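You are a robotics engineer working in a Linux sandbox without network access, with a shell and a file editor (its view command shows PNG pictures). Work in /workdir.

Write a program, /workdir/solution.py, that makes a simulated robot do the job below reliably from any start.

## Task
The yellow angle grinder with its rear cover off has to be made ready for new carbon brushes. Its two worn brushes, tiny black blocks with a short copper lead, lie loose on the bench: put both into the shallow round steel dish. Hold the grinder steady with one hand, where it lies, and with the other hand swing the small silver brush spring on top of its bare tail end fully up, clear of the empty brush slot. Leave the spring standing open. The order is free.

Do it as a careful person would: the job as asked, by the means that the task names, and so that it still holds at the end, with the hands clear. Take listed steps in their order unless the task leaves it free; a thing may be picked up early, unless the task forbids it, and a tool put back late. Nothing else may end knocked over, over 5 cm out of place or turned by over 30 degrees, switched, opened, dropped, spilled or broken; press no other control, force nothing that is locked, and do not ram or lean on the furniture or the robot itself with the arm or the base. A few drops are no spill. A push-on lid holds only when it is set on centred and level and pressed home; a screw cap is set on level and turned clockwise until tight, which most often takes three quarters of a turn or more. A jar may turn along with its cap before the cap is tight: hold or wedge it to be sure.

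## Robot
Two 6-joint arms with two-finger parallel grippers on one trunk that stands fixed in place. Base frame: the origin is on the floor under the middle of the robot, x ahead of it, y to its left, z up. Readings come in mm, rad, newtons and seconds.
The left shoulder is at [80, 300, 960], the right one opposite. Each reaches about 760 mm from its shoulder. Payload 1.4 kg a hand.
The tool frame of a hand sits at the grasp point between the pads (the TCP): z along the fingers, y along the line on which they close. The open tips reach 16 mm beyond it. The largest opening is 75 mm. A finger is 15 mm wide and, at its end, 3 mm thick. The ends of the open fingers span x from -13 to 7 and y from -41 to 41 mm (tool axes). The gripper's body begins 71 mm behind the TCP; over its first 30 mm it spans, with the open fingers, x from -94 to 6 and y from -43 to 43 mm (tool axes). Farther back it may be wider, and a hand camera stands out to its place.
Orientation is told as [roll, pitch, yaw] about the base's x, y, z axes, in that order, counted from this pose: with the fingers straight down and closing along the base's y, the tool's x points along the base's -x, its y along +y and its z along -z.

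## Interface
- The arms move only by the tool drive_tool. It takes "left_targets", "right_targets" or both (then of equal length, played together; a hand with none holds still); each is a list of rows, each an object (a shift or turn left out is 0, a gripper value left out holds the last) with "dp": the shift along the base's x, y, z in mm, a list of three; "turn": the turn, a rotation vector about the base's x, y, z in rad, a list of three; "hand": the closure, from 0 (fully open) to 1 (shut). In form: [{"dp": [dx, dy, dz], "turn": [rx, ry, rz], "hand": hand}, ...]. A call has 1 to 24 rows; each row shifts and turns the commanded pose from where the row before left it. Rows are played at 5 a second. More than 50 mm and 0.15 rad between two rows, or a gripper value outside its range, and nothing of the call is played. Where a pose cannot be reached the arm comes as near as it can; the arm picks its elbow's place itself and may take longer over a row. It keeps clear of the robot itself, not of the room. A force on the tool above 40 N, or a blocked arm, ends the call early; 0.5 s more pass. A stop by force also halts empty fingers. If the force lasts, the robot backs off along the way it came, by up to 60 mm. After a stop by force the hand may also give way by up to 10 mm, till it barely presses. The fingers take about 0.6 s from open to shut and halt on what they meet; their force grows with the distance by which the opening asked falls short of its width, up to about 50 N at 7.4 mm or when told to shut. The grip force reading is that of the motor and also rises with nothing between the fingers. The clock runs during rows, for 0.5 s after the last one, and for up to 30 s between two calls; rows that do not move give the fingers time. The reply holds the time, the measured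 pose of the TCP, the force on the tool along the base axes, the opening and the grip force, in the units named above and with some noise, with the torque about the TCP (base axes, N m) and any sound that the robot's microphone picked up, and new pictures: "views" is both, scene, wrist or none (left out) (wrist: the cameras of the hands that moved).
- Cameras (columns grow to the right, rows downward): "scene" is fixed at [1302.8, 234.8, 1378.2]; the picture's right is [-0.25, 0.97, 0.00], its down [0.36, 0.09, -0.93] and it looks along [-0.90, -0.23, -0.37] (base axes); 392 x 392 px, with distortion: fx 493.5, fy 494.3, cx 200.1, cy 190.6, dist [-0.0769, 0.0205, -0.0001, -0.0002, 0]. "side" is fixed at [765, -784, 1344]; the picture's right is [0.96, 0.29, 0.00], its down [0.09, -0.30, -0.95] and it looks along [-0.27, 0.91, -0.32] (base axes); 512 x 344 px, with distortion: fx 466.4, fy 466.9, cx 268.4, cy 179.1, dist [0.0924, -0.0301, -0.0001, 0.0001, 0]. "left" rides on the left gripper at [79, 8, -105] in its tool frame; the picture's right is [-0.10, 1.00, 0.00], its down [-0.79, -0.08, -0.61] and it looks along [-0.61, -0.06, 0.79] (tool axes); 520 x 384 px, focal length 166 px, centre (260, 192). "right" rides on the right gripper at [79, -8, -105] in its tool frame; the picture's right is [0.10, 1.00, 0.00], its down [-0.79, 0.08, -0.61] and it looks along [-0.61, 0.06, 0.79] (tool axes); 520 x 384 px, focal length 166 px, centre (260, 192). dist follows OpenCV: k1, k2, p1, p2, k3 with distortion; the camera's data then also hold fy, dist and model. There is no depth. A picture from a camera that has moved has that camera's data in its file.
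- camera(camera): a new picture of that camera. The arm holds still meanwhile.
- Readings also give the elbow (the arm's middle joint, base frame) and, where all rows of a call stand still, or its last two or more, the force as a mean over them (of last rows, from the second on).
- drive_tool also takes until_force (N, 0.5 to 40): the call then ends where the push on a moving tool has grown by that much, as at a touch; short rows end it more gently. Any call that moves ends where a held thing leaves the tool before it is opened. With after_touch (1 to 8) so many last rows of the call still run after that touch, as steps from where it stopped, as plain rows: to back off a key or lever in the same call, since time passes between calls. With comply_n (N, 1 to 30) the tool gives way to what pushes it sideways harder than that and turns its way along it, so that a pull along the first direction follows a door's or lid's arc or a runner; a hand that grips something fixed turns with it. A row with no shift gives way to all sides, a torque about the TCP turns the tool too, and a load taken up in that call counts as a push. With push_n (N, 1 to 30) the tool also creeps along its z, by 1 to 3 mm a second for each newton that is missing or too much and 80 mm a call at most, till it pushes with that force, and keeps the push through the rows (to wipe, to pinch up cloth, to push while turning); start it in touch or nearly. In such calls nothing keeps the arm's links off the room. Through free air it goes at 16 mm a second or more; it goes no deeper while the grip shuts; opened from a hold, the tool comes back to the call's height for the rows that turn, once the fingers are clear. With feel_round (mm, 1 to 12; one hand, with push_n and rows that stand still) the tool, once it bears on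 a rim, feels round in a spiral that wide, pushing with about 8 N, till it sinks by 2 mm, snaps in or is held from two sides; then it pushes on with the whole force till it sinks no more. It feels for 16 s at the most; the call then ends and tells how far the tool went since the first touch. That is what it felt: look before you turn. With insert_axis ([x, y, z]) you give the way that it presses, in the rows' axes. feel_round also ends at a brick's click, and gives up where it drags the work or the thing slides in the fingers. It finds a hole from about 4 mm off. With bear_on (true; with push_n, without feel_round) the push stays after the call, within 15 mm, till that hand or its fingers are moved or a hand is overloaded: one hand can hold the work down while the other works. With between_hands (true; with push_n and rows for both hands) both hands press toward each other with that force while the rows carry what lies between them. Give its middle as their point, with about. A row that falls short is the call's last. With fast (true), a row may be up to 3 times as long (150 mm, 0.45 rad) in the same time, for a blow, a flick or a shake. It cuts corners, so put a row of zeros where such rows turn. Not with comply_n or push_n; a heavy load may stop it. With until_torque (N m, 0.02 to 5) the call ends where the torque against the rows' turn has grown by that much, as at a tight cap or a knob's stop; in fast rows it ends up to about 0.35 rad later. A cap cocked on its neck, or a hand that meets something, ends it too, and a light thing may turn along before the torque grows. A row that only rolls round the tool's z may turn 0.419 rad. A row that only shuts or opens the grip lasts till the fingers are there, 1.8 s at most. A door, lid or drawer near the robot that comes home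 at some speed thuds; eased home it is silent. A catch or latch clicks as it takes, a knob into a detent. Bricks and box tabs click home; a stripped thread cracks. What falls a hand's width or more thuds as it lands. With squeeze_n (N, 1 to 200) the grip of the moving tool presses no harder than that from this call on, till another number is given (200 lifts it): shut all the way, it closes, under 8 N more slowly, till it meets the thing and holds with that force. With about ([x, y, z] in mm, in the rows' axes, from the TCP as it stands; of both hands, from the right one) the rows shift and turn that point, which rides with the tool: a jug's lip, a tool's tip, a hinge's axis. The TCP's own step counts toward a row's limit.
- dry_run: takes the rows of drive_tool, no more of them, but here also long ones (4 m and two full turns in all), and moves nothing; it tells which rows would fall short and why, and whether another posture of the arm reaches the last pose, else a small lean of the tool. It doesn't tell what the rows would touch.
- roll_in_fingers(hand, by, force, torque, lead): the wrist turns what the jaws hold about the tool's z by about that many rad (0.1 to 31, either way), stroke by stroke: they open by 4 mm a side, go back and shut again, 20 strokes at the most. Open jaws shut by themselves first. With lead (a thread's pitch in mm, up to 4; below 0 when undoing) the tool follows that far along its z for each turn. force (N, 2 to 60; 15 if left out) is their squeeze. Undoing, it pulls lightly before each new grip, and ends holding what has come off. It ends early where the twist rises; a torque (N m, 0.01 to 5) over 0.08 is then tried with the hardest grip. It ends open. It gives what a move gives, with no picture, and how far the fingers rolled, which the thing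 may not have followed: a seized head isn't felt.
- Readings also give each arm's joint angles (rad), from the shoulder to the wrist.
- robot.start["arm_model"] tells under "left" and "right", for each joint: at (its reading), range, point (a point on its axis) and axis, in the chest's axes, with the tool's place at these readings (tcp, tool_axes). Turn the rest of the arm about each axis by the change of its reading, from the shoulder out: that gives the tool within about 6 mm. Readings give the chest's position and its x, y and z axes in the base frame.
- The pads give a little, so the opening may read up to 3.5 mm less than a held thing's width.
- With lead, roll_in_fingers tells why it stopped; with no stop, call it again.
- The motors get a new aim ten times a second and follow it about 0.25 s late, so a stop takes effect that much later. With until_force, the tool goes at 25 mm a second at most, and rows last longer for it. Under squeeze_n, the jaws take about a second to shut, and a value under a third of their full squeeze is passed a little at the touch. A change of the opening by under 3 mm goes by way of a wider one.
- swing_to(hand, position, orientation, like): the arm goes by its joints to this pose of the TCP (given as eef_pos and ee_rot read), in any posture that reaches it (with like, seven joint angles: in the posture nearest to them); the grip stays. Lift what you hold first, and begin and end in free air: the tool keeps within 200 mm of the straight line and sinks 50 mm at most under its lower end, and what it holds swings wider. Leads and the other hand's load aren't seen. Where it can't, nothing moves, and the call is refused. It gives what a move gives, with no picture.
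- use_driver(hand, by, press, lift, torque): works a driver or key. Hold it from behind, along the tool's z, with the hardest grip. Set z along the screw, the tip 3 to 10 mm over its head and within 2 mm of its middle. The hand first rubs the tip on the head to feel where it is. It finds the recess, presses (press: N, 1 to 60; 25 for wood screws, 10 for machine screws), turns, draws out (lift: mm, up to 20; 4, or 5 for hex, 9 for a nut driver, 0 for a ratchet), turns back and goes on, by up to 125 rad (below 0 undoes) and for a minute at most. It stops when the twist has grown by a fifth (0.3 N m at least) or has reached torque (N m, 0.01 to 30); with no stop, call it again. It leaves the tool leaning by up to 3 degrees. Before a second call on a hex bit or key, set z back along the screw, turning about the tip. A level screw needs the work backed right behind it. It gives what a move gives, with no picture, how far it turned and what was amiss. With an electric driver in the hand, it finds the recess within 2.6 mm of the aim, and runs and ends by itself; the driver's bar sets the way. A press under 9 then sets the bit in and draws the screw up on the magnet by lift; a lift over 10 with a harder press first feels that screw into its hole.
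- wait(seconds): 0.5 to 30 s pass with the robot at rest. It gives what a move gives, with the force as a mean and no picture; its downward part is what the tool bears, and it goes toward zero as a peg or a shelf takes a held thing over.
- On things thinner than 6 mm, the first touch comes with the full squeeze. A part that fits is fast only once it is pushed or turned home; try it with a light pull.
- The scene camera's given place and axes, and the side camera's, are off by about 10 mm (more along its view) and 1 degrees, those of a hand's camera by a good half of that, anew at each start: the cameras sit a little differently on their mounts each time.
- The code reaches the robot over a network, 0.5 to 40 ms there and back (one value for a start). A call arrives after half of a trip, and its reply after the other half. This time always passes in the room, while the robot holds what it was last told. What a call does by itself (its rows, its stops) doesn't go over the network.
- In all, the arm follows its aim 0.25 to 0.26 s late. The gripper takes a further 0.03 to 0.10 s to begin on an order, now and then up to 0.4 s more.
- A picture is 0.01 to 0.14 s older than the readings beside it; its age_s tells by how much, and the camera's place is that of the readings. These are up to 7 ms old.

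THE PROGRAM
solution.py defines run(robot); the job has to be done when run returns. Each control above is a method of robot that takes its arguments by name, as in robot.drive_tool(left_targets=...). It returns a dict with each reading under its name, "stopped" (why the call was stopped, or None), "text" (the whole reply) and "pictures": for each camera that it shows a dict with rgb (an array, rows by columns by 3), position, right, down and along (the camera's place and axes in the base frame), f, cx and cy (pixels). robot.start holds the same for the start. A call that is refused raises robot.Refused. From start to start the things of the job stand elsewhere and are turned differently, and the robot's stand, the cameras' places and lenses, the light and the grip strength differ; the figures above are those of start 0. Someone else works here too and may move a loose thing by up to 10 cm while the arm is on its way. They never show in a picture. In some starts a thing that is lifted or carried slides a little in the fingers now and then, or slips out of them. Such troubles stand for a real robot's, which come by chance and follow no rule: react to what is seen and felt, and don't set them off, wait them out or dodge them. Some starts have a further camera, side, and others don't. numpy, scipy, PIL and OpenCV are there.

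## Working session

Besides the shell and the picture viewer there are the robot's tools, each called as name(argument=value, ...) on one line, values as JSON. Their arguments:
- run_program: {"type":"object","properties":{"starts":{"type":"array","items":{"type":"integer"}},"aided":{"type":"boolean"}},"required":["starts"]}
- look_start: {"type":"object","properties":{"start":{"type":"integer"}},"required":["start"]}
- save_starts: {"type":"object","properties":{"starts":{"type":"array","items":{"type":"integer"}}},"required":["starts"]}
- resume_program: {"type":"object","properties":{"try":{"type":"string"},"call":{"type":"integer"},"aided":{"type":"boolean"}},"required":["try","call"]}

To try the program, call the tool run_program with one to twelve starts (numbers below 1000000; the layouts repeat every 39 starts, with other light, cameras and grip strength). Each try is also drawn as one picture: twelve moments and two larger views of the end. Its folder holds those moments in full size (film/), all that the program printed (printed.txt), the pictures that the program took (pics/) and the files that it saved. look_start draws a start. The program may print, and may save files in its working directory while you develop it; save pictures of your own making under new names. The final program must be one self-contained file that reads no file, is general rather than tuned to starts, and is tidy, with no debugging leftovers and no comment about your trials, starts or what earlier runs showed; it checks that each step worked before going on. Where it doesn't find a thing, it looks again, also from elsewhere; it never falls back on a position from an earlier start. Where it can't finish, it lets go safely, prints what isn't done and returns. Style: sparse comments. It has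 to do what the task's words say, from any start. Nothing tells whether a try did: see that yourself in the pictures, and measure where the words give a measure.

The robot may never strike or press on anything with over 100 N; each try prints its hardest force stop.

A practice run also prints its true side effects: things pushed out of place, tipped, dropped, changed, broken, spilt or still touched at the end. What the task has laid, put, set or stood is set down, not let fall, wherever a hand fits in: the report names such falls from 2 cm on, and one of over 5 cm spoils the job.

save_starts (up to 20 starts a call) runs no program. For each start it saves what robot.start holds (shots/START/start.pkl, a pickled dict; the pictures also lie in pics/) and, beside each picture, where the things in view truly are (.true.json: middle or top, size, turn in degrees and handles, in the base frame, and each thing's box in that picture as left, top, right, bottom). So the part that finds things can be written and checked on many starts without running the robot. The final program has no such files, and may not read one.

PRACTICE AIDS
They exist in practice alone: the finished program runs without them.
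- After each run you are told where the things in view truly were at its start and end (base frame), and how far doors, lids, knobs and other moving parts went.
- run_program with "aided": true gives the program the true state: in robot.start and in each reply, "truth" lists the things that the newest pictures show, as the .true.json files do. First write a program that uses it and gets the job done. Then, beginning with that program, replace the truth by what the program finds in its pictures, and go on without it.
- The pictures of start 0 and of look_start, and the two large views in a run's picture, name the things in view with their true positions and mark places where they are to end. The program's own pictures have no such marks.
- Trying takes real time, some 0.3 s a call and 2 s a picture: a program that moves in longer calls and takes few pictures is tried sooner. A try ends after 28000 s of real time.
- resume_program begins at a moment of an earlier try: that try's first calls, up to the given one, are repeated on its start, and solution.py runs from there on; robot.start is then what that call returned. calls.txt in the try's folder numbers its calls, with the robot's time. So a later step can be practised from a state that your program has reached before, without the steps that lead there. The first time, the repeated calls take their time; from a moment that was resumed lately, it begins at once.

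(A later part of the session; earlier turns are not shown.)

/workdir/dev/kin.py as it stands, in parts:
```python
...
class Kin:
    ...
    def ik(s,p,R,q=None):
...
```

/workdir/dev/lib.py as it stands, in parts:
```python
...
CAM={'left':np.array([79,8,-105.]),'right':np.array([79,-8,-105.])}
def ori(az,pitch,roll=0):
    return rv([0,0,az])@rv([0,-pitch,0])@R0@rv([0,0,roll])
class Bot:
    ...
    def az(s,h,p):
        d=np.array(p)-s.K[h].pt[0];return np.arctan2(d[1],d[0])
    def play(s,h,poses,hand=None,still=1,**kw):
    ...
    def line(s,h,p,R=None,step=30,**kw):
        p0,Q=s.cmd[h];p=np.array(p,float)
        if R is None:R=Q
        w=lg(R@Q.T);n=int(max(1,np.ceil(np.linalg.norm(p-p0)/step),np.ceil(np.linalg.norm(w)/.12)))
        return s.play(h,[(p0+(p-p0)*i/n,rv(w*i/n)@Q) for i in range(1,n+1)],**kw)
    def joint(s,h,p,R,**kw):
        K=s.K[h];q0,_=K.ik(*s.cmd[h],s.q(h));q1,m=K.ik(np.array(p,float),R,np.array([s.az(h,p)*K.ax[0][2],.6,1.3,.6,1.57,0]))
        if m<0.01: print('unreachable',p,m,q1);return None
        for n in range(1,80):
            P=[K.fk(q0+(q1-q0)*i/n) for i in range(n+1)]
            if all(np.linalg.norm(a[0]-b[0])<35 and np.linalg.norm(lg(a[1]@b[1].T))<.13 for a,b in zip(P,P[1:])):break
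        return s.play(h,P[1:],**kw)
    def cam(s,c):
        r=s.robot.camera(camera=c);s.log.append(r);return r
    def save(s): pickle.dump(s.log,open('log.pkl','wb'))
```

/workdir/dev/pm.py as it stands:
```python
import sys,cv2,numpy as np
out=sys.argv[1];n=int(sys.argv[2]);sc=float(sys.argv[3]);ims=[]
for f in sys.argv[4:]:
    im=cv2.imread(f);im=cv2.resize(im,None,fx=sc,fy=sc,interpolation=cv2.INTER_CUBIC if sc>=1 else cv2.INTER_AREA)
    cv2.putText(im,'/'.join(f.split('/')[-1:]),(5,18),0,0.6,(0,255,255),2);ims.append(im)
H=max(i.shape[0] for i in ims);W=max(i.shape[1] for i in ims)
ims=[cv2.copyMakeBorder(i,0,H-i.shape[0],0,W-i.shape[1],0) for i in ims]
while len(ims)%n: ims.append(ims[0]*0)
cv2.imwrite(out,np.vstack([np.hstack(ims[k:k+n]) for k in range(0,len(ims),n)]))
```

```bash
cd /workdir; R=runs/005_start3; head -14 $R/printed.txt; ls $R/pics | grep png; python3 dev/pm.py dev/a.png 3 1 $R/pics/0{05,06,07,08,09,10,12,13,14}_right.png;  python3 dev/pm.py dev/b.png 4 1 $R/pics/0{05,06,07,08,09,10,12,13}_scene.png
```

```text
1 right cmd [ 300. -300. 1000.] err [-3.7 -0.7  0.9] [0.11 0.06 0.17] F [-1.7, -0.3, 0.3] w 75.0 0.0 None 2.0 []
2 right cmd [ 380. -300. 1080.] err [-1.6 -0.5 -5. ] [ 0.    0.97 -0.  ] F [0.3, -0.7, -0.1] w 75.0 0.1 None 3.9 []
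3 left cmd [ 300.  300. 1000.] err [ 1.1  1.2 -0.7] [ 0.    0.29 -0.06] F [3.1, 1.6, 2.3] w 75.0 0.0 None 5.0 []
4 left cmd [ 380.  300. 1080.] err [-0.1  0.5 -2.7] [ 0.1   0.52 -0.16] F [1.7, -0.2, 0.0] w 75.0 0.0 None 6.8 []
pitch 0.5
5 right cmd [ 422.59   52.87 1030.71] err [-0.79 -0.67  3.09] [ 0.31 -0.33  0.07] F [-4.5, -4.4, -2.7] w 75.0 0.0 None 10.3 []
{'name': 'upper brush spring', 'centre': [433.0, 59.0, 973.0], 'handles': [[432.0, 57.0, 974.0]], 'moves': 'turns', 'axis': [0.01, -0.15, 0.99], 'pivot': [437.0, 66.0, 973.0], 'now': 0.0, 'shut_open': [0.0, 80.0]}
pitch 0.5
6 right cmd [442.41  73.04 990.72] err [-2.01 -1.44  3.98] [ 0.04 -0.04 -0.1 ] F [-3.3, -2.7, -1.0] w 75.0 0.0 None 11.7 []
{'name': 'upper brush spring', 'centre': [433.0, 59.0, 973.0], 'handles': [[432.0, 57.0, 974.0]], 'moves': 'turns', 'axis': [0.01, -0.15, 0.99], 'pivot': [437.0, 66.0, 973.0], 'now': 0.0, 'shut_open': [0.0, 80.0]}
pitch 0.55
7 right cmd [470.55  88.62 966.77] err [-14.75 -13.62  28.43] [-0.97  0.9   0.65] F [-0.7, -1.4, 10.9] w 75.3 0.0 None 13.1 []
{'name': 'upper brush spring', 'centre': [456.0, 60.0, 973.0], 'handles': [[454.0, 58.0, 974.0]], 'moves': 'turns', 'axis': [0.04, -0.15, 0.99], 'pivot': [458.0, 67.0, 973.0], 'now': 0.0, 'shut_open': [0.0, 80.0]}
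pitch 0.55
000_left.png
000_right.png
000_scene.png
000_side.png
006_right.png
006_scene.png
007_right.png
007_scene.png
008_right.png
008_scene.png
009_right.png
009_scene.png
010_right.png
010_scene.png
011_right.png
011_scene.png
014_right.png
014_scene.png
015_right.png
015_scene.png
016_right.png
016_scene.png[ WARN:0@0.025] global loadsave.cpp:275 findDecoder imread_('runs/005_start3/pics/005_right.png'): can't open/read file: check file path/integrity
Traceback (most recent call last):
  File "/workdir/dev/pm.py", line 4, in <module>
    im=cv2.imread(f);im=cv2.resize(im,None,fx=sc,fy=sc,interpolation=cv2.INTER_CUBIC if sc>=1 else cv2.INTER_AREA)
                        ~~~~~~~~~~^^^^^^^^^^^^^^^^^^^^^^^^^^^^^^^^^^^^^^^^^^^^^^^^^^^^^^^^^^^^^^^^^^^^^^^^^^^^^^^^
cv2.error: OpenCV(4.12.0) /io/opencv/modules/imgproc/src/resize.cpp:4208: error: (-215:Assertion failed) !ssize.empty() in function 'resize'

[ WARN:0@0.019] global loadsave.cpp:275 findDecoder imread_('runs/005_start3/pics/005_scene.png'): can't open/read file: check file path/integrity
Traceback (most recent call last):
  File "/workdir/dev/pm.py", line 4, in <module>
    im=cv2.imread(f);im=cv2.resize(im,None,fx=sc,fy=sc,interpolation=cv2.INTER_CUBIC if sc>=1 else cv2.INTER_AREA)
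                        ~~~~~~~~~~^^^^^^^^^^^^^^^^^^^^^^^^^^^^^^^^^^^^^^^^^^^^^^^^^^^^^^^^^^^^^^^^^^^^^^^^^^^^^^^^
cv2.error: OpenCV(4.12.0) /io/opencv/modules/imgproc/src/resize.cpp:4208: error: (-215:Assertion failed) !ssize.empty() in function 'resize'
```

View /workdir/dev/a.png

```text
The path /workdir/dev/a.png does not exist. Please provide a valid path.
```

View /workdir/dev/b.png

```text
The path /workdir/dev/b.png does not exist. Please provide a valid path.
```

```bash
cd /workdir; R=runs/005_start3; python3 dev/pm.py dev/a.png 3 1 $R/pics/0{06,07,08,09,10,11,14,15,16}_right.png;  python3 dev/pm.py dev/b.png 4 1 $R/pics/0{06,07,08,09,10,11,14,15}_scene.png
```

```text
(no output)
```

View /workdir/dev/a.png

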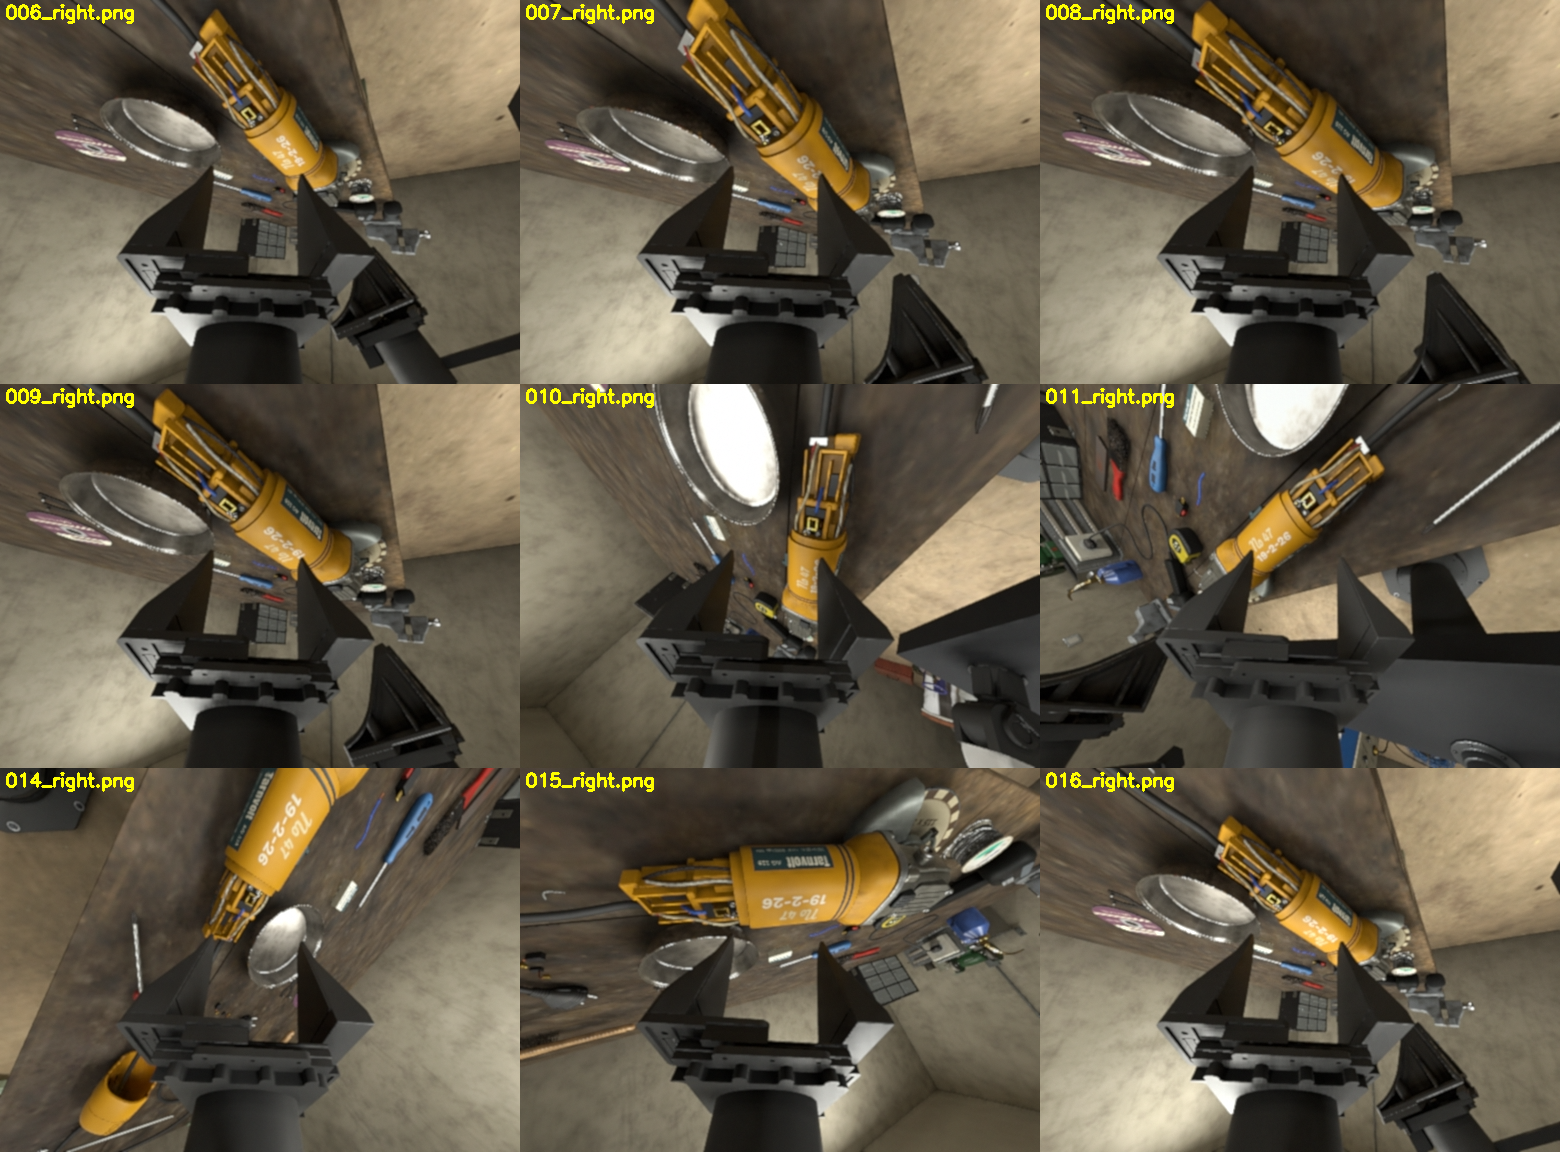

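View /workdir/dev/b.png

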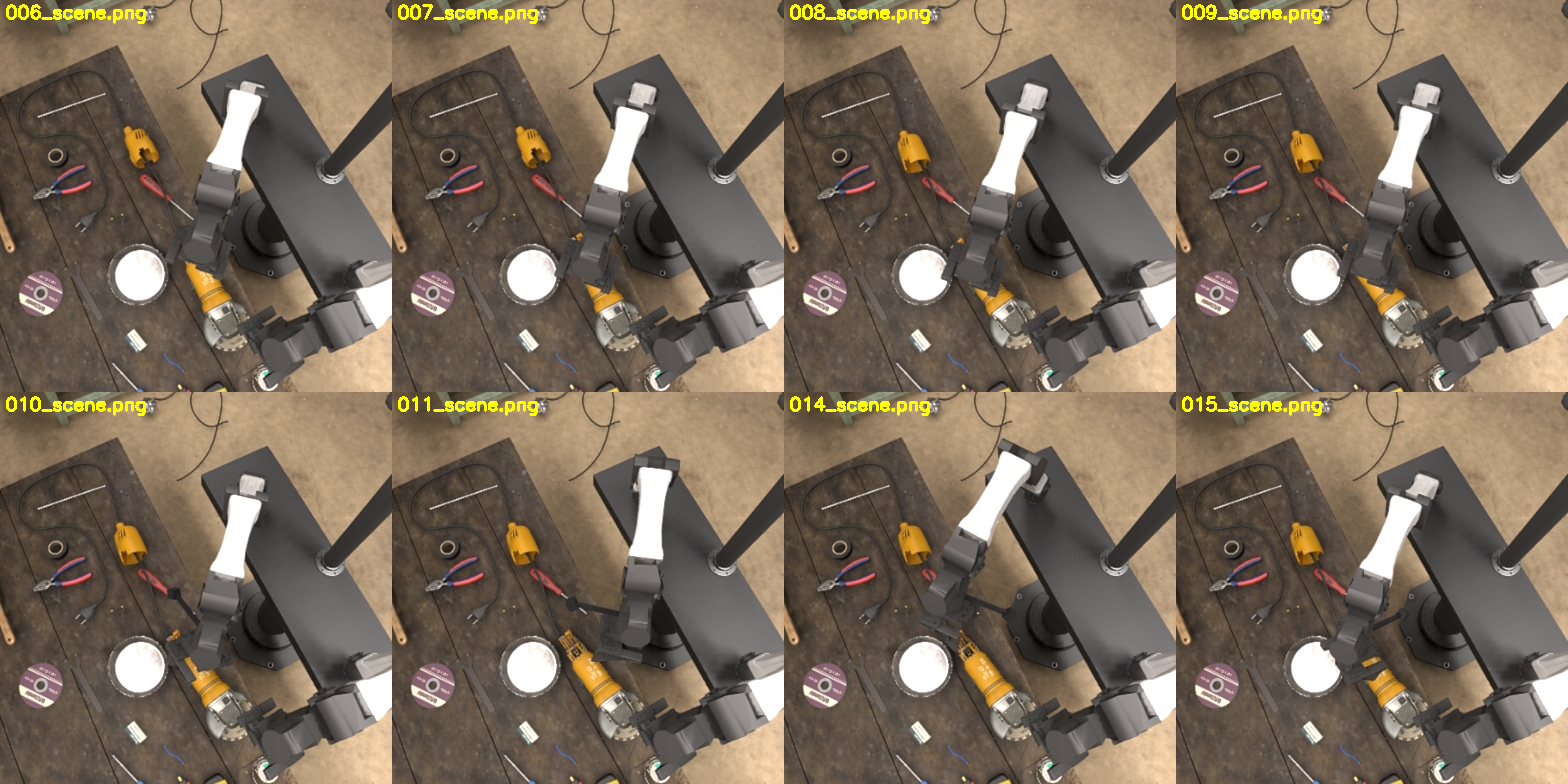

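```bash
cd /workdir; cat > dev/crop.py <<'E'
import sys,cv2,numpy as np
out=sys.argv[1];n=int(sys.argv[2]);r=int(sys.argv[3]);sc=int(sys.argv[4]);ims=[]
for a in sys.argv[5:]:
    f,x,y=a.split(':');x=int(x);y=int(y)
    im=cv2.copyMakeBorder(cv2.imread(f),r,r,r,r,0)[y:y+2*r,x:x+2*r]
    im=cv2.resize(im,None,fx=sc,fy=sc,interpolation=cv2.INTER_CUBIC)
    cv2.putText(im,f.split('/')[-1],(5,18),0,0.6,(0,255,255),2);ims.append(im)
while len(ims)%n: ims.append(ims[0]*0)
cv2.imwrite(out,np.vstack([np.hstack(ims[k:k+n]) for k in range(0,len(ims),n)]))
E
P=runs/005_start3/pics; python3 dev/crop.py dev/a.png 3 30 8 $P/006_right.png:250:112 $P/007_right.png:243:130 $P/008_right.png:232:130 $P/010_right.png:295:140 $P/011_right.png:270:118 $P/015_right.png:205:145
```

```text
(no output)
```

View /workdir/dev/a.png

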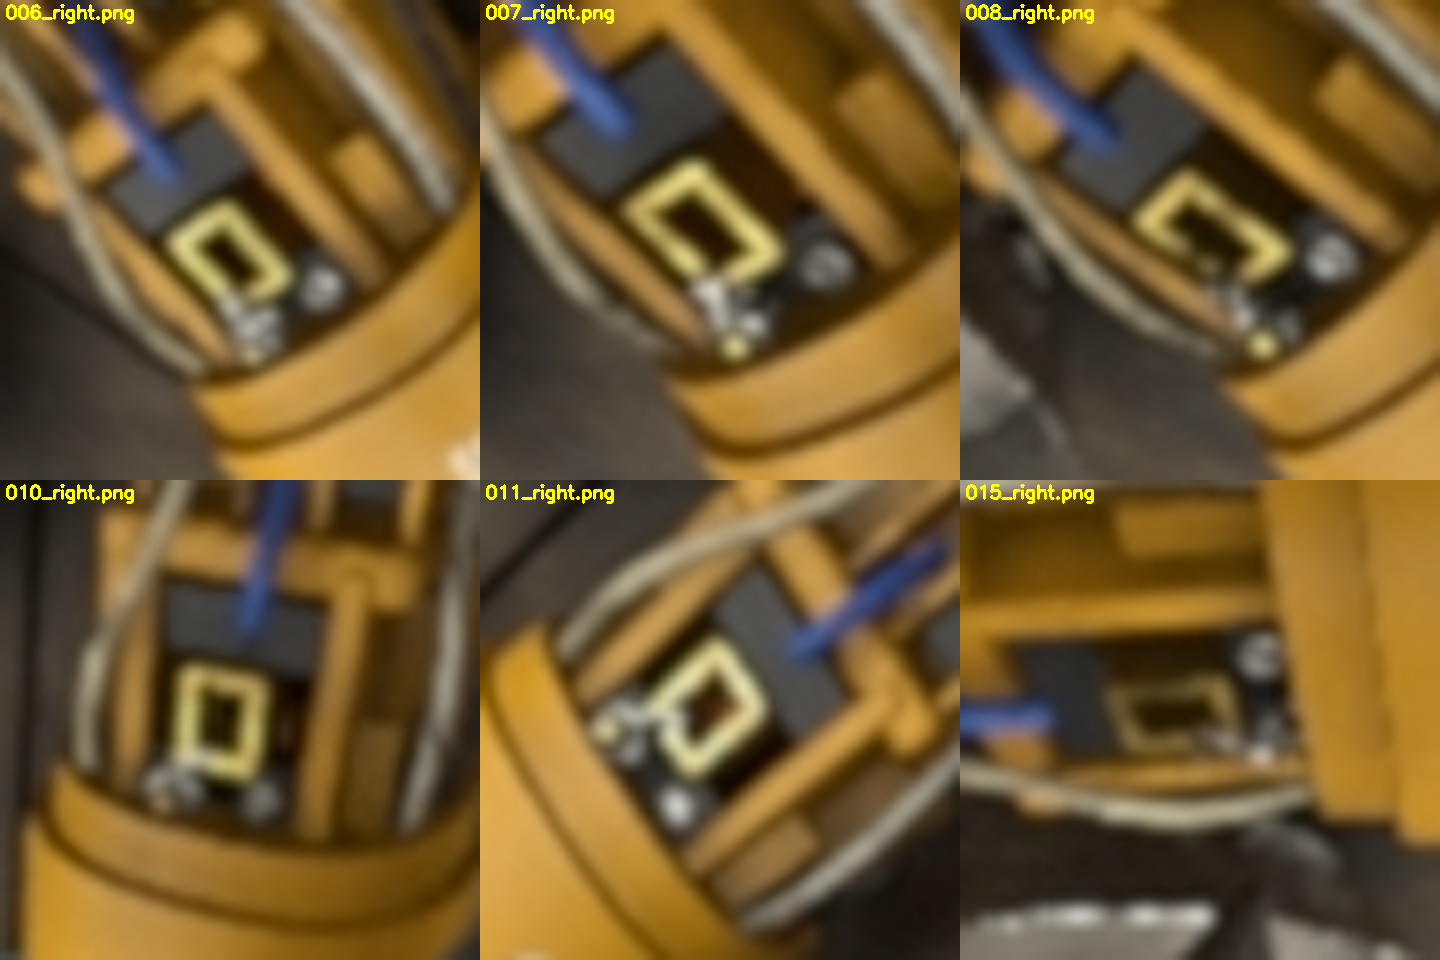

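```bash
cd /workdir; cat >> dev/lib.py <<'E'
CAX={'right':np.array([[.10,1,0],[-.79,.08,-.61],[-.61,.06,.79]]),'left':np.array([[-.10,1,0],[-.79,-.08,-.61],[-.61,-.06,.79]])}
def proj(pic,P):
    d=np.atleast_2d(P)-pic['position'];z=d@pic['along']
    return np.c_[pic['cx']+pic['f']*(d@pic['right'])/z,pic['cy']+pic['f']*(d@pic['down'])/z]
def handpts():
    P=[]
    for t in np.linspace(0,1,6):
        for x in(7,-13-81*t,-3-40*t):
            for y in(-43,-20,0,20,43):P.append([x,y,16-87*t])
    for z in(-100,-130,-170,-210):
        for x in(6,-45,-94):
            for y in(-43,0,43):P.append([x,y,z])
    return np.array(P)
E
cat > solution.py <<'E'
import sys;sys.path.insert(0,'/workdir/dev')
from lib import *
def run(robot):
    b=Bot(robot)
    for h,y in(('right',-300),('left',300)):
        b.line(h,[300,y,1000]);b.line(h,[380,y,1120],ori(0,.8))
    G=[t for t in robot.start["truth"] if t["name"]=="angle grinder"][0]["centre"];S=np.array([G[0]+2,G[1]-73,973.])
    rng=np.random.default_rng(0);H=handpts()
    def look(h,d):
        best=None
        for i in range(3000):
            R=ori(b.az(h,S)+rng.uniform(-1,1),rng.uniform(.6,1.5),rng.uniform(-2,2));c=S+d;p=c-R@CAM[h]
            v=CAX[h]@R.T@(S-c)
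            if v[2]<5 or abs(v[0]/v[2])>1.15 or abs(v[1]/v[2]+.2)>.65:continue
            W=H@R.T+p
            lim=np.where((abs(W[:,0]-G[0])<55)&(W[:,1]>G[1]-150),1025,985)
            cl=(W[:,2]-lim).min()
            if cl<0:continue
            if best is not None and cl<best[0]:continue
            if b.K[h].ik(p,R,np.array([b.az(h,p)*b.K[h].ax[0][2],.6,1.3,.6,1.57,0]))[1]>.1: best=(cl,p,R)
        if best is None: print('none',d);return
        _,p,R=best
        if b.joint(h,p+[0,0,40],R) is None: return
        b.line(h,p,R,views='wrist',still=2);b.line(h,p+[0,0,40],R)
    for d in([0,-25,45],[-25,-15,40],[0,-40,30],[-40,0,30],[20,-20,45]): look('right',np.array(d))
    b.joint('right',[400,-300,1150],ori(0,.9))
    for d in([-10,0,55],[-30,0,35]): look('left',np.array(d))
    # fingers of the left hand seen by the right camera
    b.joint('left',[400,50,1150],ori(-1.2,1.4),hand=1)
    b.joint('right',[480,-70,1170],ori(.3,1.3,0),views='both')
    b.play('left',[],hand=0,still=4);b.cam('right')
    b.joint('left',[400,30,1150],ori(-1.2,1.4,1.57),hand=1);b.cam('right')
    b.play('left',[],hand=.7,still=4);b.cam('right');b.cam('side')
    b.save()
E
```

```text
(no output)
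```

run_program(starts=[3], aided=true)

```text
start 3: the program ran to its end; ended at 31 s after 17 calls; force stops 0; side effects: none; picture: runs/006_start3/film.png
truly, at the start (base frame, mm): worn carbon brush middle [578.0, -139.0, 927.0], turned 78.0 degrees; steel parts dish middle [573.0, 33.0, 941.0], turned -172.0 degrees; used carbon brush middle [550.0, -126.0, 927.0], turned -90.0 degrees; angle grinder middle [431.0, 132.0, 959.0], turned 0.0 degrees; guard clamp lever middle [409.0, 271.0, 955.0], turned to -0.0 degrees (shut 0.0, open 70.0); spindle lock button middle [420.0, 207.0, 1002.0], slid to -0.0 (shut 0.0, open 4.0); solder spool middle [409.0, 392.0, 938.0], turned -90.0 degrees; worn grinding disc middle [430.0, 248.0, 938.0], turned -90.0 degrees; disc guard middle [440.0, 219.0, 940.0], turned to -0.0 degrees (shut -40.0, open 40.0); cover screw middle [419.0, -458.0, 923.0], turned -140.0 degrees; grinder switch middle [465.0, 121.0, 963.0], slid to -0.0 (shut 0.0, open 12.0); tape measure middle [535.0, 381.0, 937.0], turned -87.0 degrees; rear cover middle [430.0, -291.0, 950.0], turned 1.0 degrees; soldering gun middle [487.0, 607.0, 936.0], turned -103.0 degrees; blue lead middle [590.0, 266.0, 921.0], turned -76.0 degrees; spare switch middle [595.0, 340.0, 927.0], turned -80.0 degrees
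truly, at the end (base frame, mm): worn carbon brush middle [578.0, -139.0, 927.0], turned 78.0 degrees; steel parts dish middle [573.0, 33.0, 941.0], turned -172.0 degrees; used carbon brush middle [550.0, -126.0, 927.0], turned -90.0 degrees; angle grinder middle [431.0, 132.0, 959.0], turned 0.0 degrees; grinder switch middle [465.0, 121.0, 963.0], slid to -0.0 (shut 0.0, open 12.0); spindle lock button middle [420.0, 207.0, 1002.0], slid to -0.0 (shut 0.0, open 4.0); cross-head screwdriver middle [419.0, -113.0, 928.0], turned -66.0 degrees; disc guard middle [440.0, 219.0, 940.0], turned to -0.0 degrees (shut -40.0, open 40.0); worn grinding disc middle [430.0, 248.0, 938.0], turned -90.0 degrees; guard clamp lever middle [409.0, 271.0, 955.0], turned to -0.0 degrees (shut 0.0, open 70.0); grinder plug middle [640.0, -159.0, 933.0], turned -70.0 degrees; rear cover middle [430.0, -291.0, 950.0], turned 1.0 degrees; brush box flap middle [650.0, 175.0, 936.0], turned to -0.0 degrees (shut 0.0, open 130.0); carbon brush box middle [650.0, 175.0, 928.0], turned -76.0 degrees; pin spanner middle [719.0, 7.0, 924.0], turned -84.0 degrees; combination pliers handle middle [653.0, -266.0, 929.0], turned to 0.0 degrees (shut 0.0, open 32.0)
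truly, parts that move: guard clamp lever turns from 0 (shut) to 70 (open) degrees: -0 at the start, -0 to -0 on the way, -0 at the end; spindle lock button slides from 0 (shut) to 4 (open) mm: -0 at the start, -0 to -0 on the way, -0 at the end; disc guard turns from -40 (shut) to 40 (open) degrees: -0 at the start, -0 to -0 on the way, -0 at the end; grinder switch slides from 0 (shut) to 12 (open) mm: -0 at the start, -0 to -0 on the way, -0 at the end; brush box flap turns from 0 (shut) to 130 (open) degrees: -0 at the start, -0 to -0 on the way, -0 at the end; upper brush spring turns from 0 (shut) to 80 (open) degrees: 0 at the start, 0 to 0 on the way, 0 at the end; combination pliers handle turns from 0 (shut) to 32 (open) degrees: 0 at the start, 0 to 0 on the way, 0 at the end
1 right cmd [ 300. -300. 1000.] err [-4.4 -0.4  1.2] [0.12 0.17 0.17] F [-2.3, -0.4, -0.2] w 75.0 0.0 None 1.9 []
2 right cmd [ 380. -300. 1120.] err [-1.3 -0.4 -0.9] [-0.    0.46  0.11] F [0.1, -0.8, 1.2] w 75.0 0.1 None 4.1 []
3 left cmd [ 300.  300. 1000.] err [ 1.1  1.2 -0.9] [ 0.    0.29 -0.06] F [3.9, 1.6, 2.2] w 75.0 0.0 None 5.2 []
4 left cmd [ 380.  300. 1120.] err [ 0.  -0.1  0. ] [ 0.2   0.34 -0.31] F [2.5, 0.5, 2.1] w 75.0 0.0 None 7.3 []
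none [  0 -25  45]
none [-25 -15  40]
none [  0 -40  30]
5 right cmd [ 524.21   69.27 1045.99] err [-1.21 -1.07  3.31] [ 0.21 -0.01  0.54] F [-0.1, 0.8, 0.9] w 75.0 0.1 None 12.1 []
6 right cmd [ 524.21   69.27 1005.99] err [ 0.89 -0.07 -9.49] [-0.63  0.68  0.1 ] F [-3.4, -3.4, -2.2] w 75.0 0.0 None 13.4 []
7 right cmd [ 524.21   69.27 1045.99] err [-0.01 -0.17  7.21] [ 0.72 -0.72  0.17] F [-4.3, -5.9, -2.0] w 75.0 0.1 None 14.6 []
none [ 20 -20  45]
8 right cmd [ 400. -300. 1150.] err [1.5 0.6 1.8] [-0.07 -0.63 -0.26] F [1.9, 1.6, 1.9] w 75.0 0.1 None 18.6 []
none [-10   0  55]
none [-30   0  35]
9 left cmd [ 400.   50. 1150.] err [0.  2.3 3.6] [-0.05 -0.19  0.73] F [3.0, -1.1, 3.5] w 0.0 45.8 None 22.0 []
10 right cmd [ 480.  -70. 1170.] err [-2.8 -1.3  2.8] [0.07 0.02 0.22] F [0.8, -0.3, 1.7] w 75.0 0.1 None 24.4 []
11 left cmd [ 400.   50. 1150.] err [0.1 1.7 1.3] [-0.06 -0.15  0.73] F [0.8, -0.4, 0.8] w 75.0 0.2 None 26.1 []
13 left cmd [ 400.   30. 1150.] err [ 1.3 -0.2 -2.5] [ 0.02  0.58 -0.02] F [3.6, -1.2, 2.2] w 0.0 44.3 None 29.5 []
15 left cmd [ 400.   30. 1150.] err [ 1.  -0.4 -2.9] [ 0.15  0.56 -0.14] F [2.4, 0.3, -0.6] w 21.7 0.0 None 31.1 []
```

```bash
cd /workdir; R=runs/006_start3; ls $R/pics | grep png; python3 dev/pm.py dev/a.png 3 1 $(ls $R/pics/*.png | grep -v 000_)
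```

```text
000_left.png
000_right.png
000_scene.png
000_side.png
008_right.png
013_right.png
013_scene.png
015_right.png
018_right.png
020_right.png
021_side.png
```

View /workdir/dev/a.png

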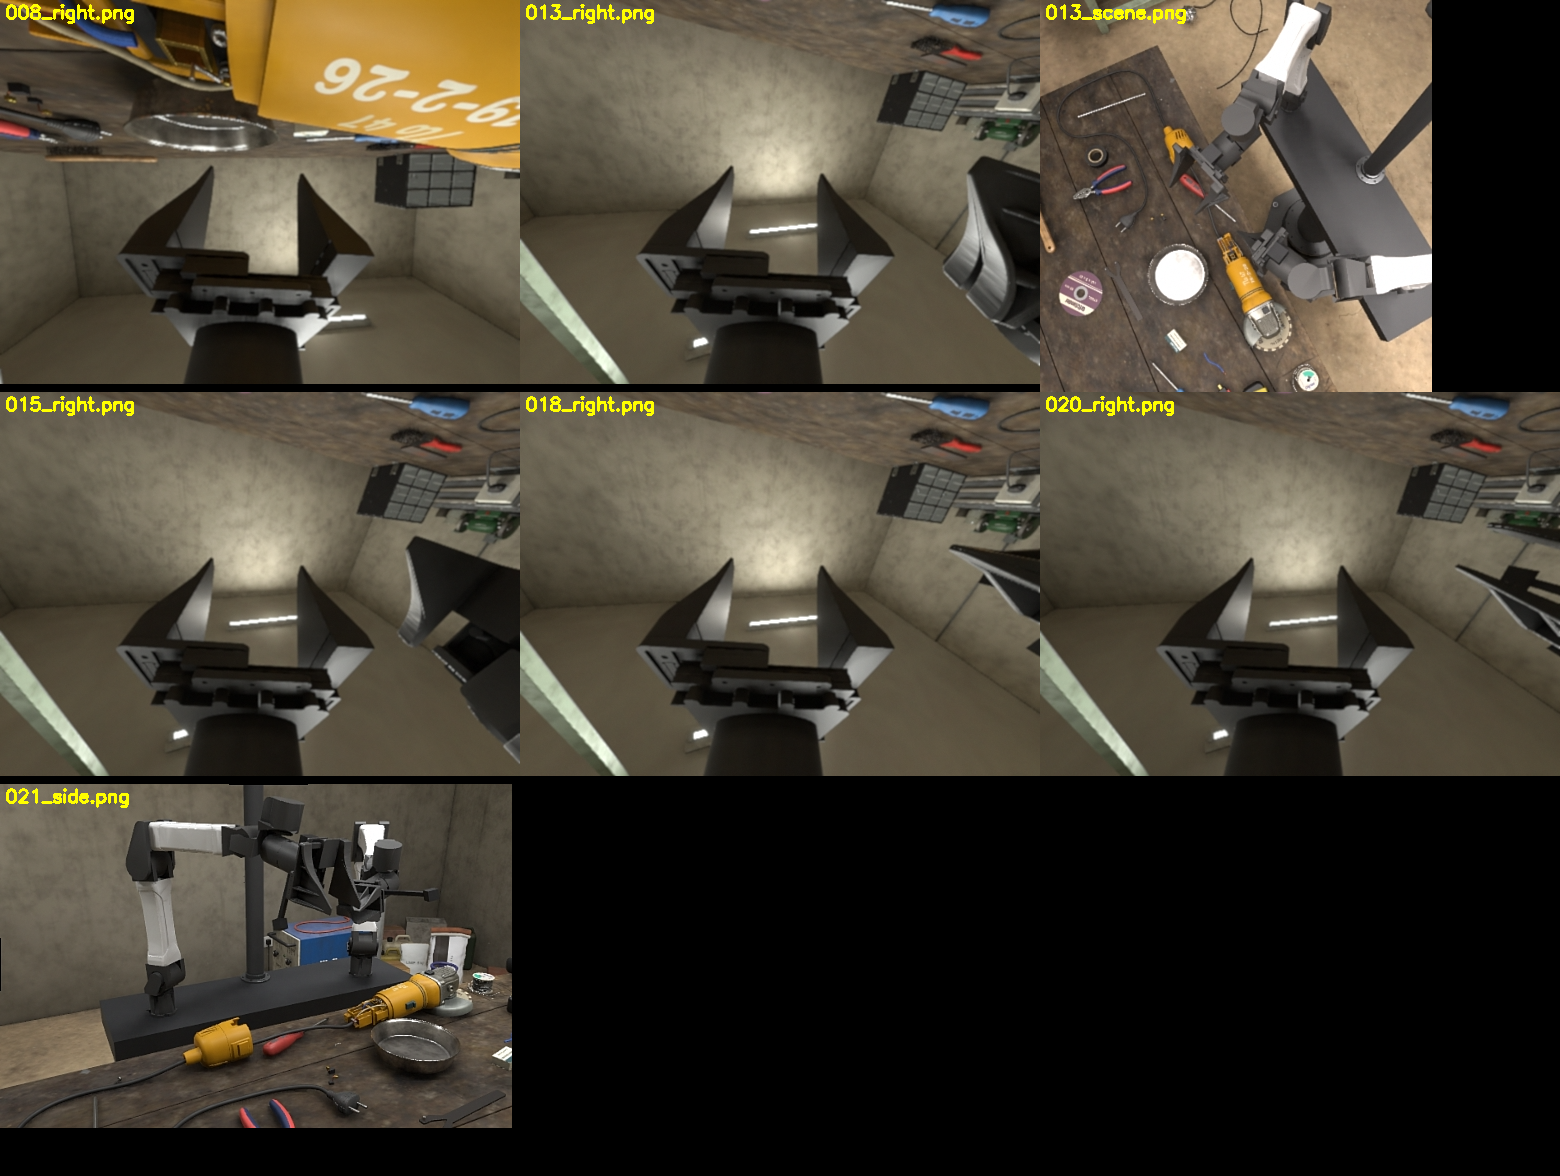

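```bash
cd /workdir; cat > dev/plan1.py <<'E'
import sys;sys.path.insert(0,'/workdir/dev')
from lib import *
from scipy.spatial.distance import cdist
st=pickle.load(open('shots/3/start.pkl','rb'));K={h:Kin(st,h) for h in('left','right')}
def az(h,p): d=np.array(p)-K[h].pt[0];return np.arctan2(d[1],d[0])
def ik(h,p,R): return K[h].ik(p,R,np.array([az(h,p)*K[h].ax[0][2],.6,1.3,.6,1.57,0]))[1]
rng=np.random.default_rng(0);H=handpts();G=[431,132,959];S=np.array([G[0]+2,G[1]-73,973.])
out=[]
for d in ([0,-20,50],[0,-35,35],[-25,-25,40],[20,-25,45],[-10,-5,55],[0,-45,25]):
    d=np.array(d);best=None
    for i in range(40000):
        h='right' if i%2 else 'left'
        R=ori(az(h,S)+rng.uniform(-1.3,1.3),rng.uniform(.6,1.7),rng.uniform(-2,2));c=S+d;p=c-R@CAM[h]
        v=CAX[h]@R.T@(S-c)
        if v[2]<5 or abs(v[0]/v[2])>1.15 or abs(v[1]/v[2]+.2)>.65:continue
        W=H@R.T+p
        lim=np.where((abs(W[:,0]-G[0])<50)&(W[:,1]>G[1]-150),np.where(W[:,1]>G[1]-75,1010,985),np.where(W[:,0]>G[0]+40,970,955))
        cl=(W[:,2]-lim).min()
        if best is not None and cl<best[0]:continue
        if ik(h,p,R)>.1: best=(cl,h,p,R)
    print(d,best[:3]);out.append(best)
F=[]
for view in([0,1,0.],[1,0,0.],[0,0,1.],[-1,0,0]):
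    best=None
    for i in range(6000):
        pl=np.array([rng.uniform(350,500),rng.uniform(-50,50),rng.uniform(1100,1200)])
        Rl=ori(az('left',pl)+rng.uniform(-1,.3),rng.uniform(.9,1.8),rng.uniform(-1.9,1.9))
        tip=pl+Rl@[-3,0,5];c=tip+Rl@view*50
        for j in range(10):
            R=ori(az('right',c)+rng.uniform(-1,1),rng.uniform(.6,1.8),rng.uniform(-1.9,1.9));p=c-R@CAM['right']
            v=CAX['right']@R.T@(tip-c)
            if v[2]<5 or abs(v[0]/v[2])>.9 or abs(v[1]/v[2]+.45)>.3:continue
            A=np.vstack([H,CAM['right']])@R.T+p;B=np.vstack([H*[1,.6,1],CAM['left']])@Rl.T+pl
            cl=min(cdist(A[:-1],B).min(),A[:,2].min()-1010,B[:,2].min()-1010)
            if best is not None and cl<best[0]:continue
            if ik('left',pl,Rl)>.1 and ik('right',p,R)>.1:best=(cl,pl,Rl,p,R)
    print(view,best and best[0]);F.append(best)
pickle.dump((out,F),open('dev/plan1.pkl','wb'))
E
time python3 dev/plan1.py
```

```text
[  0 -20  50] (np.float64(-20.517078619518657), 'right', array([365.76, 143.86, 980.42]))
[  0 -35  35] (np.float64(13.011451252133611), 'right', array([ 369.99,  139.49, 1012.56]))
[-25 -25  40] (np.float64(12.530304122320217), 'right', array([ 494.44,  132.42, 1026.05]))
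[ 20 -25  45] (np.float64(16.410409284722164), 'right', array([ 357.57,  124.62, 1014.73]))
[-10  -5  55] (np.float64(-40.395596249779715), 'left', array([541.41,  66.71, 971.9 ]))
[  0 -45  25] (np.float64(18.854174807045183), 'right', array([ 367.95,  126.43, 1019.41]))
[0, 1, 0.0] 42.8673712885938
[1, 0, 0.0] 59.939800377266096
[0, 0, 1.0] 47.46497081747962
[-1, 0, 0] 58.34765942696072
real	0m41.859s
user	0m41.929s
sys	0m0.108s
```

```bash
cd /workdir; cat > solution.py <<'E'
import sys;sys.path.insert(0,'/workdir/dev')
from lib import *
def run(robot):
    b=Bot(robot)
    for h,y in(('right',-300),('left',300)):
        b.line(h,[300,y,1000]);b.line(h,[380,y,1120],ori(0,.8))
    out,F=pickle.load(open('/workdir/dev/plan1.pkl','rb'))
    for cl,h,p,R in out:
        if cl<5: continue
        if b.joint(h,p+[0,0,60],R) is None: continue
        b.line(h,p+[0,0,6],R,views='wrist',still=2);b.line(h,p+[0,0,60],R)
    for cl,pl,Rl,p,R in F:
        b.joint('right',[400,-300,1180],ori(0,1.2))
        b.joint('left',pl,Rl,hand=1)
        b.joint('right',p+[0,-100,0],R,hand=1)
        b.line('right',p,R,views='wrist',still=2)
        b.play('left',[],hand=.7,still=4);b.cam('right')
        b.line('right',p+[0,-100,0],R)
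    b.save()
E
```

```text
(no output)
```

run_program(starts=[3], aided=true)

```text
start 3: the program ran to its end; ended at 97 s after 45 calls; force stops 0; side effects: none; picture: runs/007_start3/film.png
truly, at the start (base frame, mm): worn carbon brush middle [578.0, -139.0, 927.0], turned 78.0 degrees; steel parts dish middle [573.0, 33.0, 941.0], turned -172.0 degrees; used carbon brush middle [550.0, -126.0, 927.0], turned -90.0 degrees; angle grinder middle [431.0, 132.0, 959.0], turned 0.0 degrees; guard clamp lever middle [409.0, 271.0, 955.0], turned to -0.0 degrees (shut 0.0, open 70.0); spindle lock button middle [420.0, 207.0, 1002.0], slid to -0.0 (shut 0.0, open 4.0); solder spool middle [409.0, 392.0, 938.0], turned -90.0 degrees; worn grinding disc middle [430.0, 248.0, 938.0], turned -90.0 degrees; disc guard middle [440.0, 219.0, 940.0], turned to -0.0 degrees (shut -40.0, open 40.0); cover screw middle [419.0, -458.0, 923.0], turned -140.0 degrees; grinder switch middle [465.0, 121.0, 963.0], slid to -0.0 (shut 0.0, open 12.0); tape measure middle [535.0, 381.0, 937.0], turned -87.0 degrees; rear cover middle [430.0, -291.0, 950.0], turned 1.0 degrees; soldering gun middle [487.0, 607.0, 936.0], turned -103.0 degrees; blue lead middle [590.0, 266.0, 921.0], turned -76.0 degrees; spare switch middle [595.0, 340.0, 927.0], turned -80.0 degrees
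truly, at the end (base frame, mm): worn carbon brush middle [578.0, -139.0, 927.0], turned 78.0 degrees; steel parts dish middle [573.0, 33.0, 941.0], turned -172.0 degrees; used carbon brush middle [550.0, -126.0, 927.0], turned -90.0 degrees; angle grinder middle [431.0, 132.0, 959.0], turned 0.0 degrees; grinder switch middle [465.0, 121.0, 963.0], slid to -0.0 (shut 0.0, open 12.0); spindle lock button middle [420.0, 207.0, 1002.0], slid to -0.0 (shut 0.0, open 4.0); cross-head screwdriver middle [419.0, -113.0, 928.0], turned -66.0 degrees; grinder plug middle [640.0, -159.0, 933.0], turned -70.0 degrees; disc guard middle [440.0, 219.0, 940.0], turned to -0.0 degrees (shut -40.0, open 40.0); rear cover middle [430.0, -291.0, 950.0], turned 1.0 degrees; worn grinding disc middle [430.0, 248.0, 938.0], turned -90.0 degrees; combination pliers handle middle [653.0, -266.0, 929.0], turned to 0.0 degrees (shut 0.0, open 32.0); guard clamp lever middle [409.0, 271.0, 955.0], turned to -0.0 degrees (shut 0.0, open 70.0); pin spanner middle [719.0, 7.0, 924.0], turned -84.0 degrees; brush box flap middle [650.0, 175.0, 936.0], turned to -0.0 degrees (shut 0.0, open 130.0); combination pliers middle [668.0, -293.0, 929.0], turned 178.0 degrees
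truly, parts that move: guard clamp lever turns from 0 (shut) to 70 (open) degrees: -0 at the start, -0 to -0 on the way, -0 at the end; spindle lock button slides from 0 (shut) to 4 (open) mm: -0 at the start, -0 to -0 on the way, -0 at the end; disc guard turns from -40 (shut) to 40 (open) degrees: -0 at the start, -0 to -0 on the way, -0 at the end; grinder switch slides from 0 (shut) to 12 (open) mm: -0 at the start, -0 to -0 on the way, -0 at the end; brush box flap turns from 0 (shut) to 130 (open) degrees: -0 at the start, -0 to -0 on the way, -0 at the end; combination pliers handle turns from 0 (shut) to 32 (open) degrees: 0 at the start, 0 to 0 on the way, 0 at the end; upper brush spring turns from 0 (shut) to 80 (open) degrees: 0 at the start, 0 to 0 on the way, 0 at the end
0.0 39.8 None 46.9 []
21 left cmd [ 421.91   30.43 1194.59] err [0.09 2.17 4.31] [-0.52 -0.51  0.42] F [0.6, 1.1, 1.6] w 22.1 0.0 None 48.4 []
23 right cmd [ 510.44 -110.8  1165.82] err [ 1.56  0.7  -3.22] [-0.38  0.47 -0.55] F [5.4, 1.5, 3.4] w 0.0 40.1 None 50.0 []
24 right cmd [ 400. -300. 1180.] err [0.2 2.8 0.3] [0.29 0.29 0.46] F [1.2, -0.4, 1.3] w 0.0 39.8 None 53.4 []
26 left cmd [ 373.15   30.52 1164.43] err [-2.05 -0.62 -1.93] [ 0.12 -0.07  0.11] F [-2.7, -0.2, -1.3] w 0.2 45.0 None 59.7 []
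27 right cmd [ 443.2  -141.67 1127.13] err [-0.9  -0.03  2.97] [-0.33 -0.16  0.06] F [1.0, -0.5, 3.1] w 0.0 40.6 None 62.7 []
28 right cmd [ 443.2   -41.67 1127.13] err [-2.2  -1.63 -3.93] [-0.36  0.42  0.18] F [-2.0, -2.2, -2.0] w 0.0 40.3 None 64.4 []
29 left cmd [ 373.15   30.52 1164.43] err [-1.75 -0.52 -1.83] [ 0.07 -0.08  0.17] F [-2.5, 0.2, -1.3] w 22.1 0.1 None 66.0 []
31 right cmd [ 443.2  -141.67 1127.13] err [ 0.5   0.77 -1.33] [-0.04  0.33 -0.21] F [2.7, 0.9, 0.7] w 0.0 40.1 None 67.5 []
32 right cmd [ 400. -300. 1180.] err [ 2.3  0.5 -3.2] [0.04 0.34 0.05] F [0.7, 1.6, 0.1] w 0.0 40.4 None 70.5 []
33 left cmd [ 372.78   -2.08 1168.79] err [-1.58  0.98 -0.49] [-0.38  0.09 -0.02] F [-2.6, 1.2, -3.2] w 0.0 45.4 None 74.5 []
34 right cmd [ 455.67  -48.39 1148.54] err [ 0.43 -2.01  2.96] [-0.07 -0.62 -0.73] F [1.6, -2.3, 1.5] w 0.0 40.5 None 78.1 []
35 right cmd [ 455.67   51.61 1148.54] err [-4.07 -2.01  0.46] [0.03 0.3  0.03] F [-4.9, -2.2, -1.5] w 0.0 39.6 None 79.8 []
36 left cmd [ 372.78   -2.08 1168.79] err [-1.88  1.18  0.31] [-0.35  0.04 -0.14] F [-2.5, 1.7, -3.6] w 21.8 0.1 None 81.4 []
38 right cmd [ 455.67  -48.39 1148.54] err [ 2.43  1.59 -8.74] [-0.37  0.98 -0.53] F [1.2, 1.3, -1.5] w 0.0 40.3 None 83.0 []
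39 right cmd [ 400. -300. 1180.] err [1.1 3.5 1.5] [ 0.21 -0.06  0.53] F [2.0, 1.0, 2.0] w 0.0 40.3 None 86.5 []
40 left cmd [ 452.55   44.45 1122.99] err [-0.35 -2.65 -2.69] [-0.02  0.45 -0.26] F [-0.3, -0.6, -0.9] w 0.2 45.3 None 88.7 []
41 right cmd [ 535.89 -107.15 1117.48] err [-2.89 -2.85 -3.48] [-0.52  0.44 -0.16] F [-4.0, -0.7, -1.0] w 0.0 40.7 None 91.7 []
42 right cmd [ 535.89   -7.15 1117.48] err [-3.39 -0.75 -0.48] [-0.01 -0.4   0.52] F [-3.7, -2.2, -3.1] w 0.0 40.4 None 93.4 []
43 left cmd [ 452.55   44.45 1122.99] err [-0.35 -2.35 -2.79] [-0.04  0.51 -0.2 ] F [2.8, -2.6, -0.2] w 22.1 0.1 None 95.0 []
45 right cmd [ 535.89 -107.15 1117.48] err [ 1.71  2.15 -3.98] [-0.19  0.4  -0.26] F [4.7, 2.6, 0.8] w 0.0 40.1 None 96.5 []
```

```bash
cd /workdir; R=$(ls -d runs/* | tail -1); ls $R/pics | grep png; python3 dev/pm.py dev/a.png 3 1 $(ls $R/pics/*.png | grep -v 000_)
```

```text
000_left.png
000_right.png
000_scene.png
000_side.png
008_right.png
012_right.png
016_right.png
019_right.png
027_right.png
029_right.png
037_right.png
040_right.png
047_right.png
049_right.png
056_right.png
058_right.png
```

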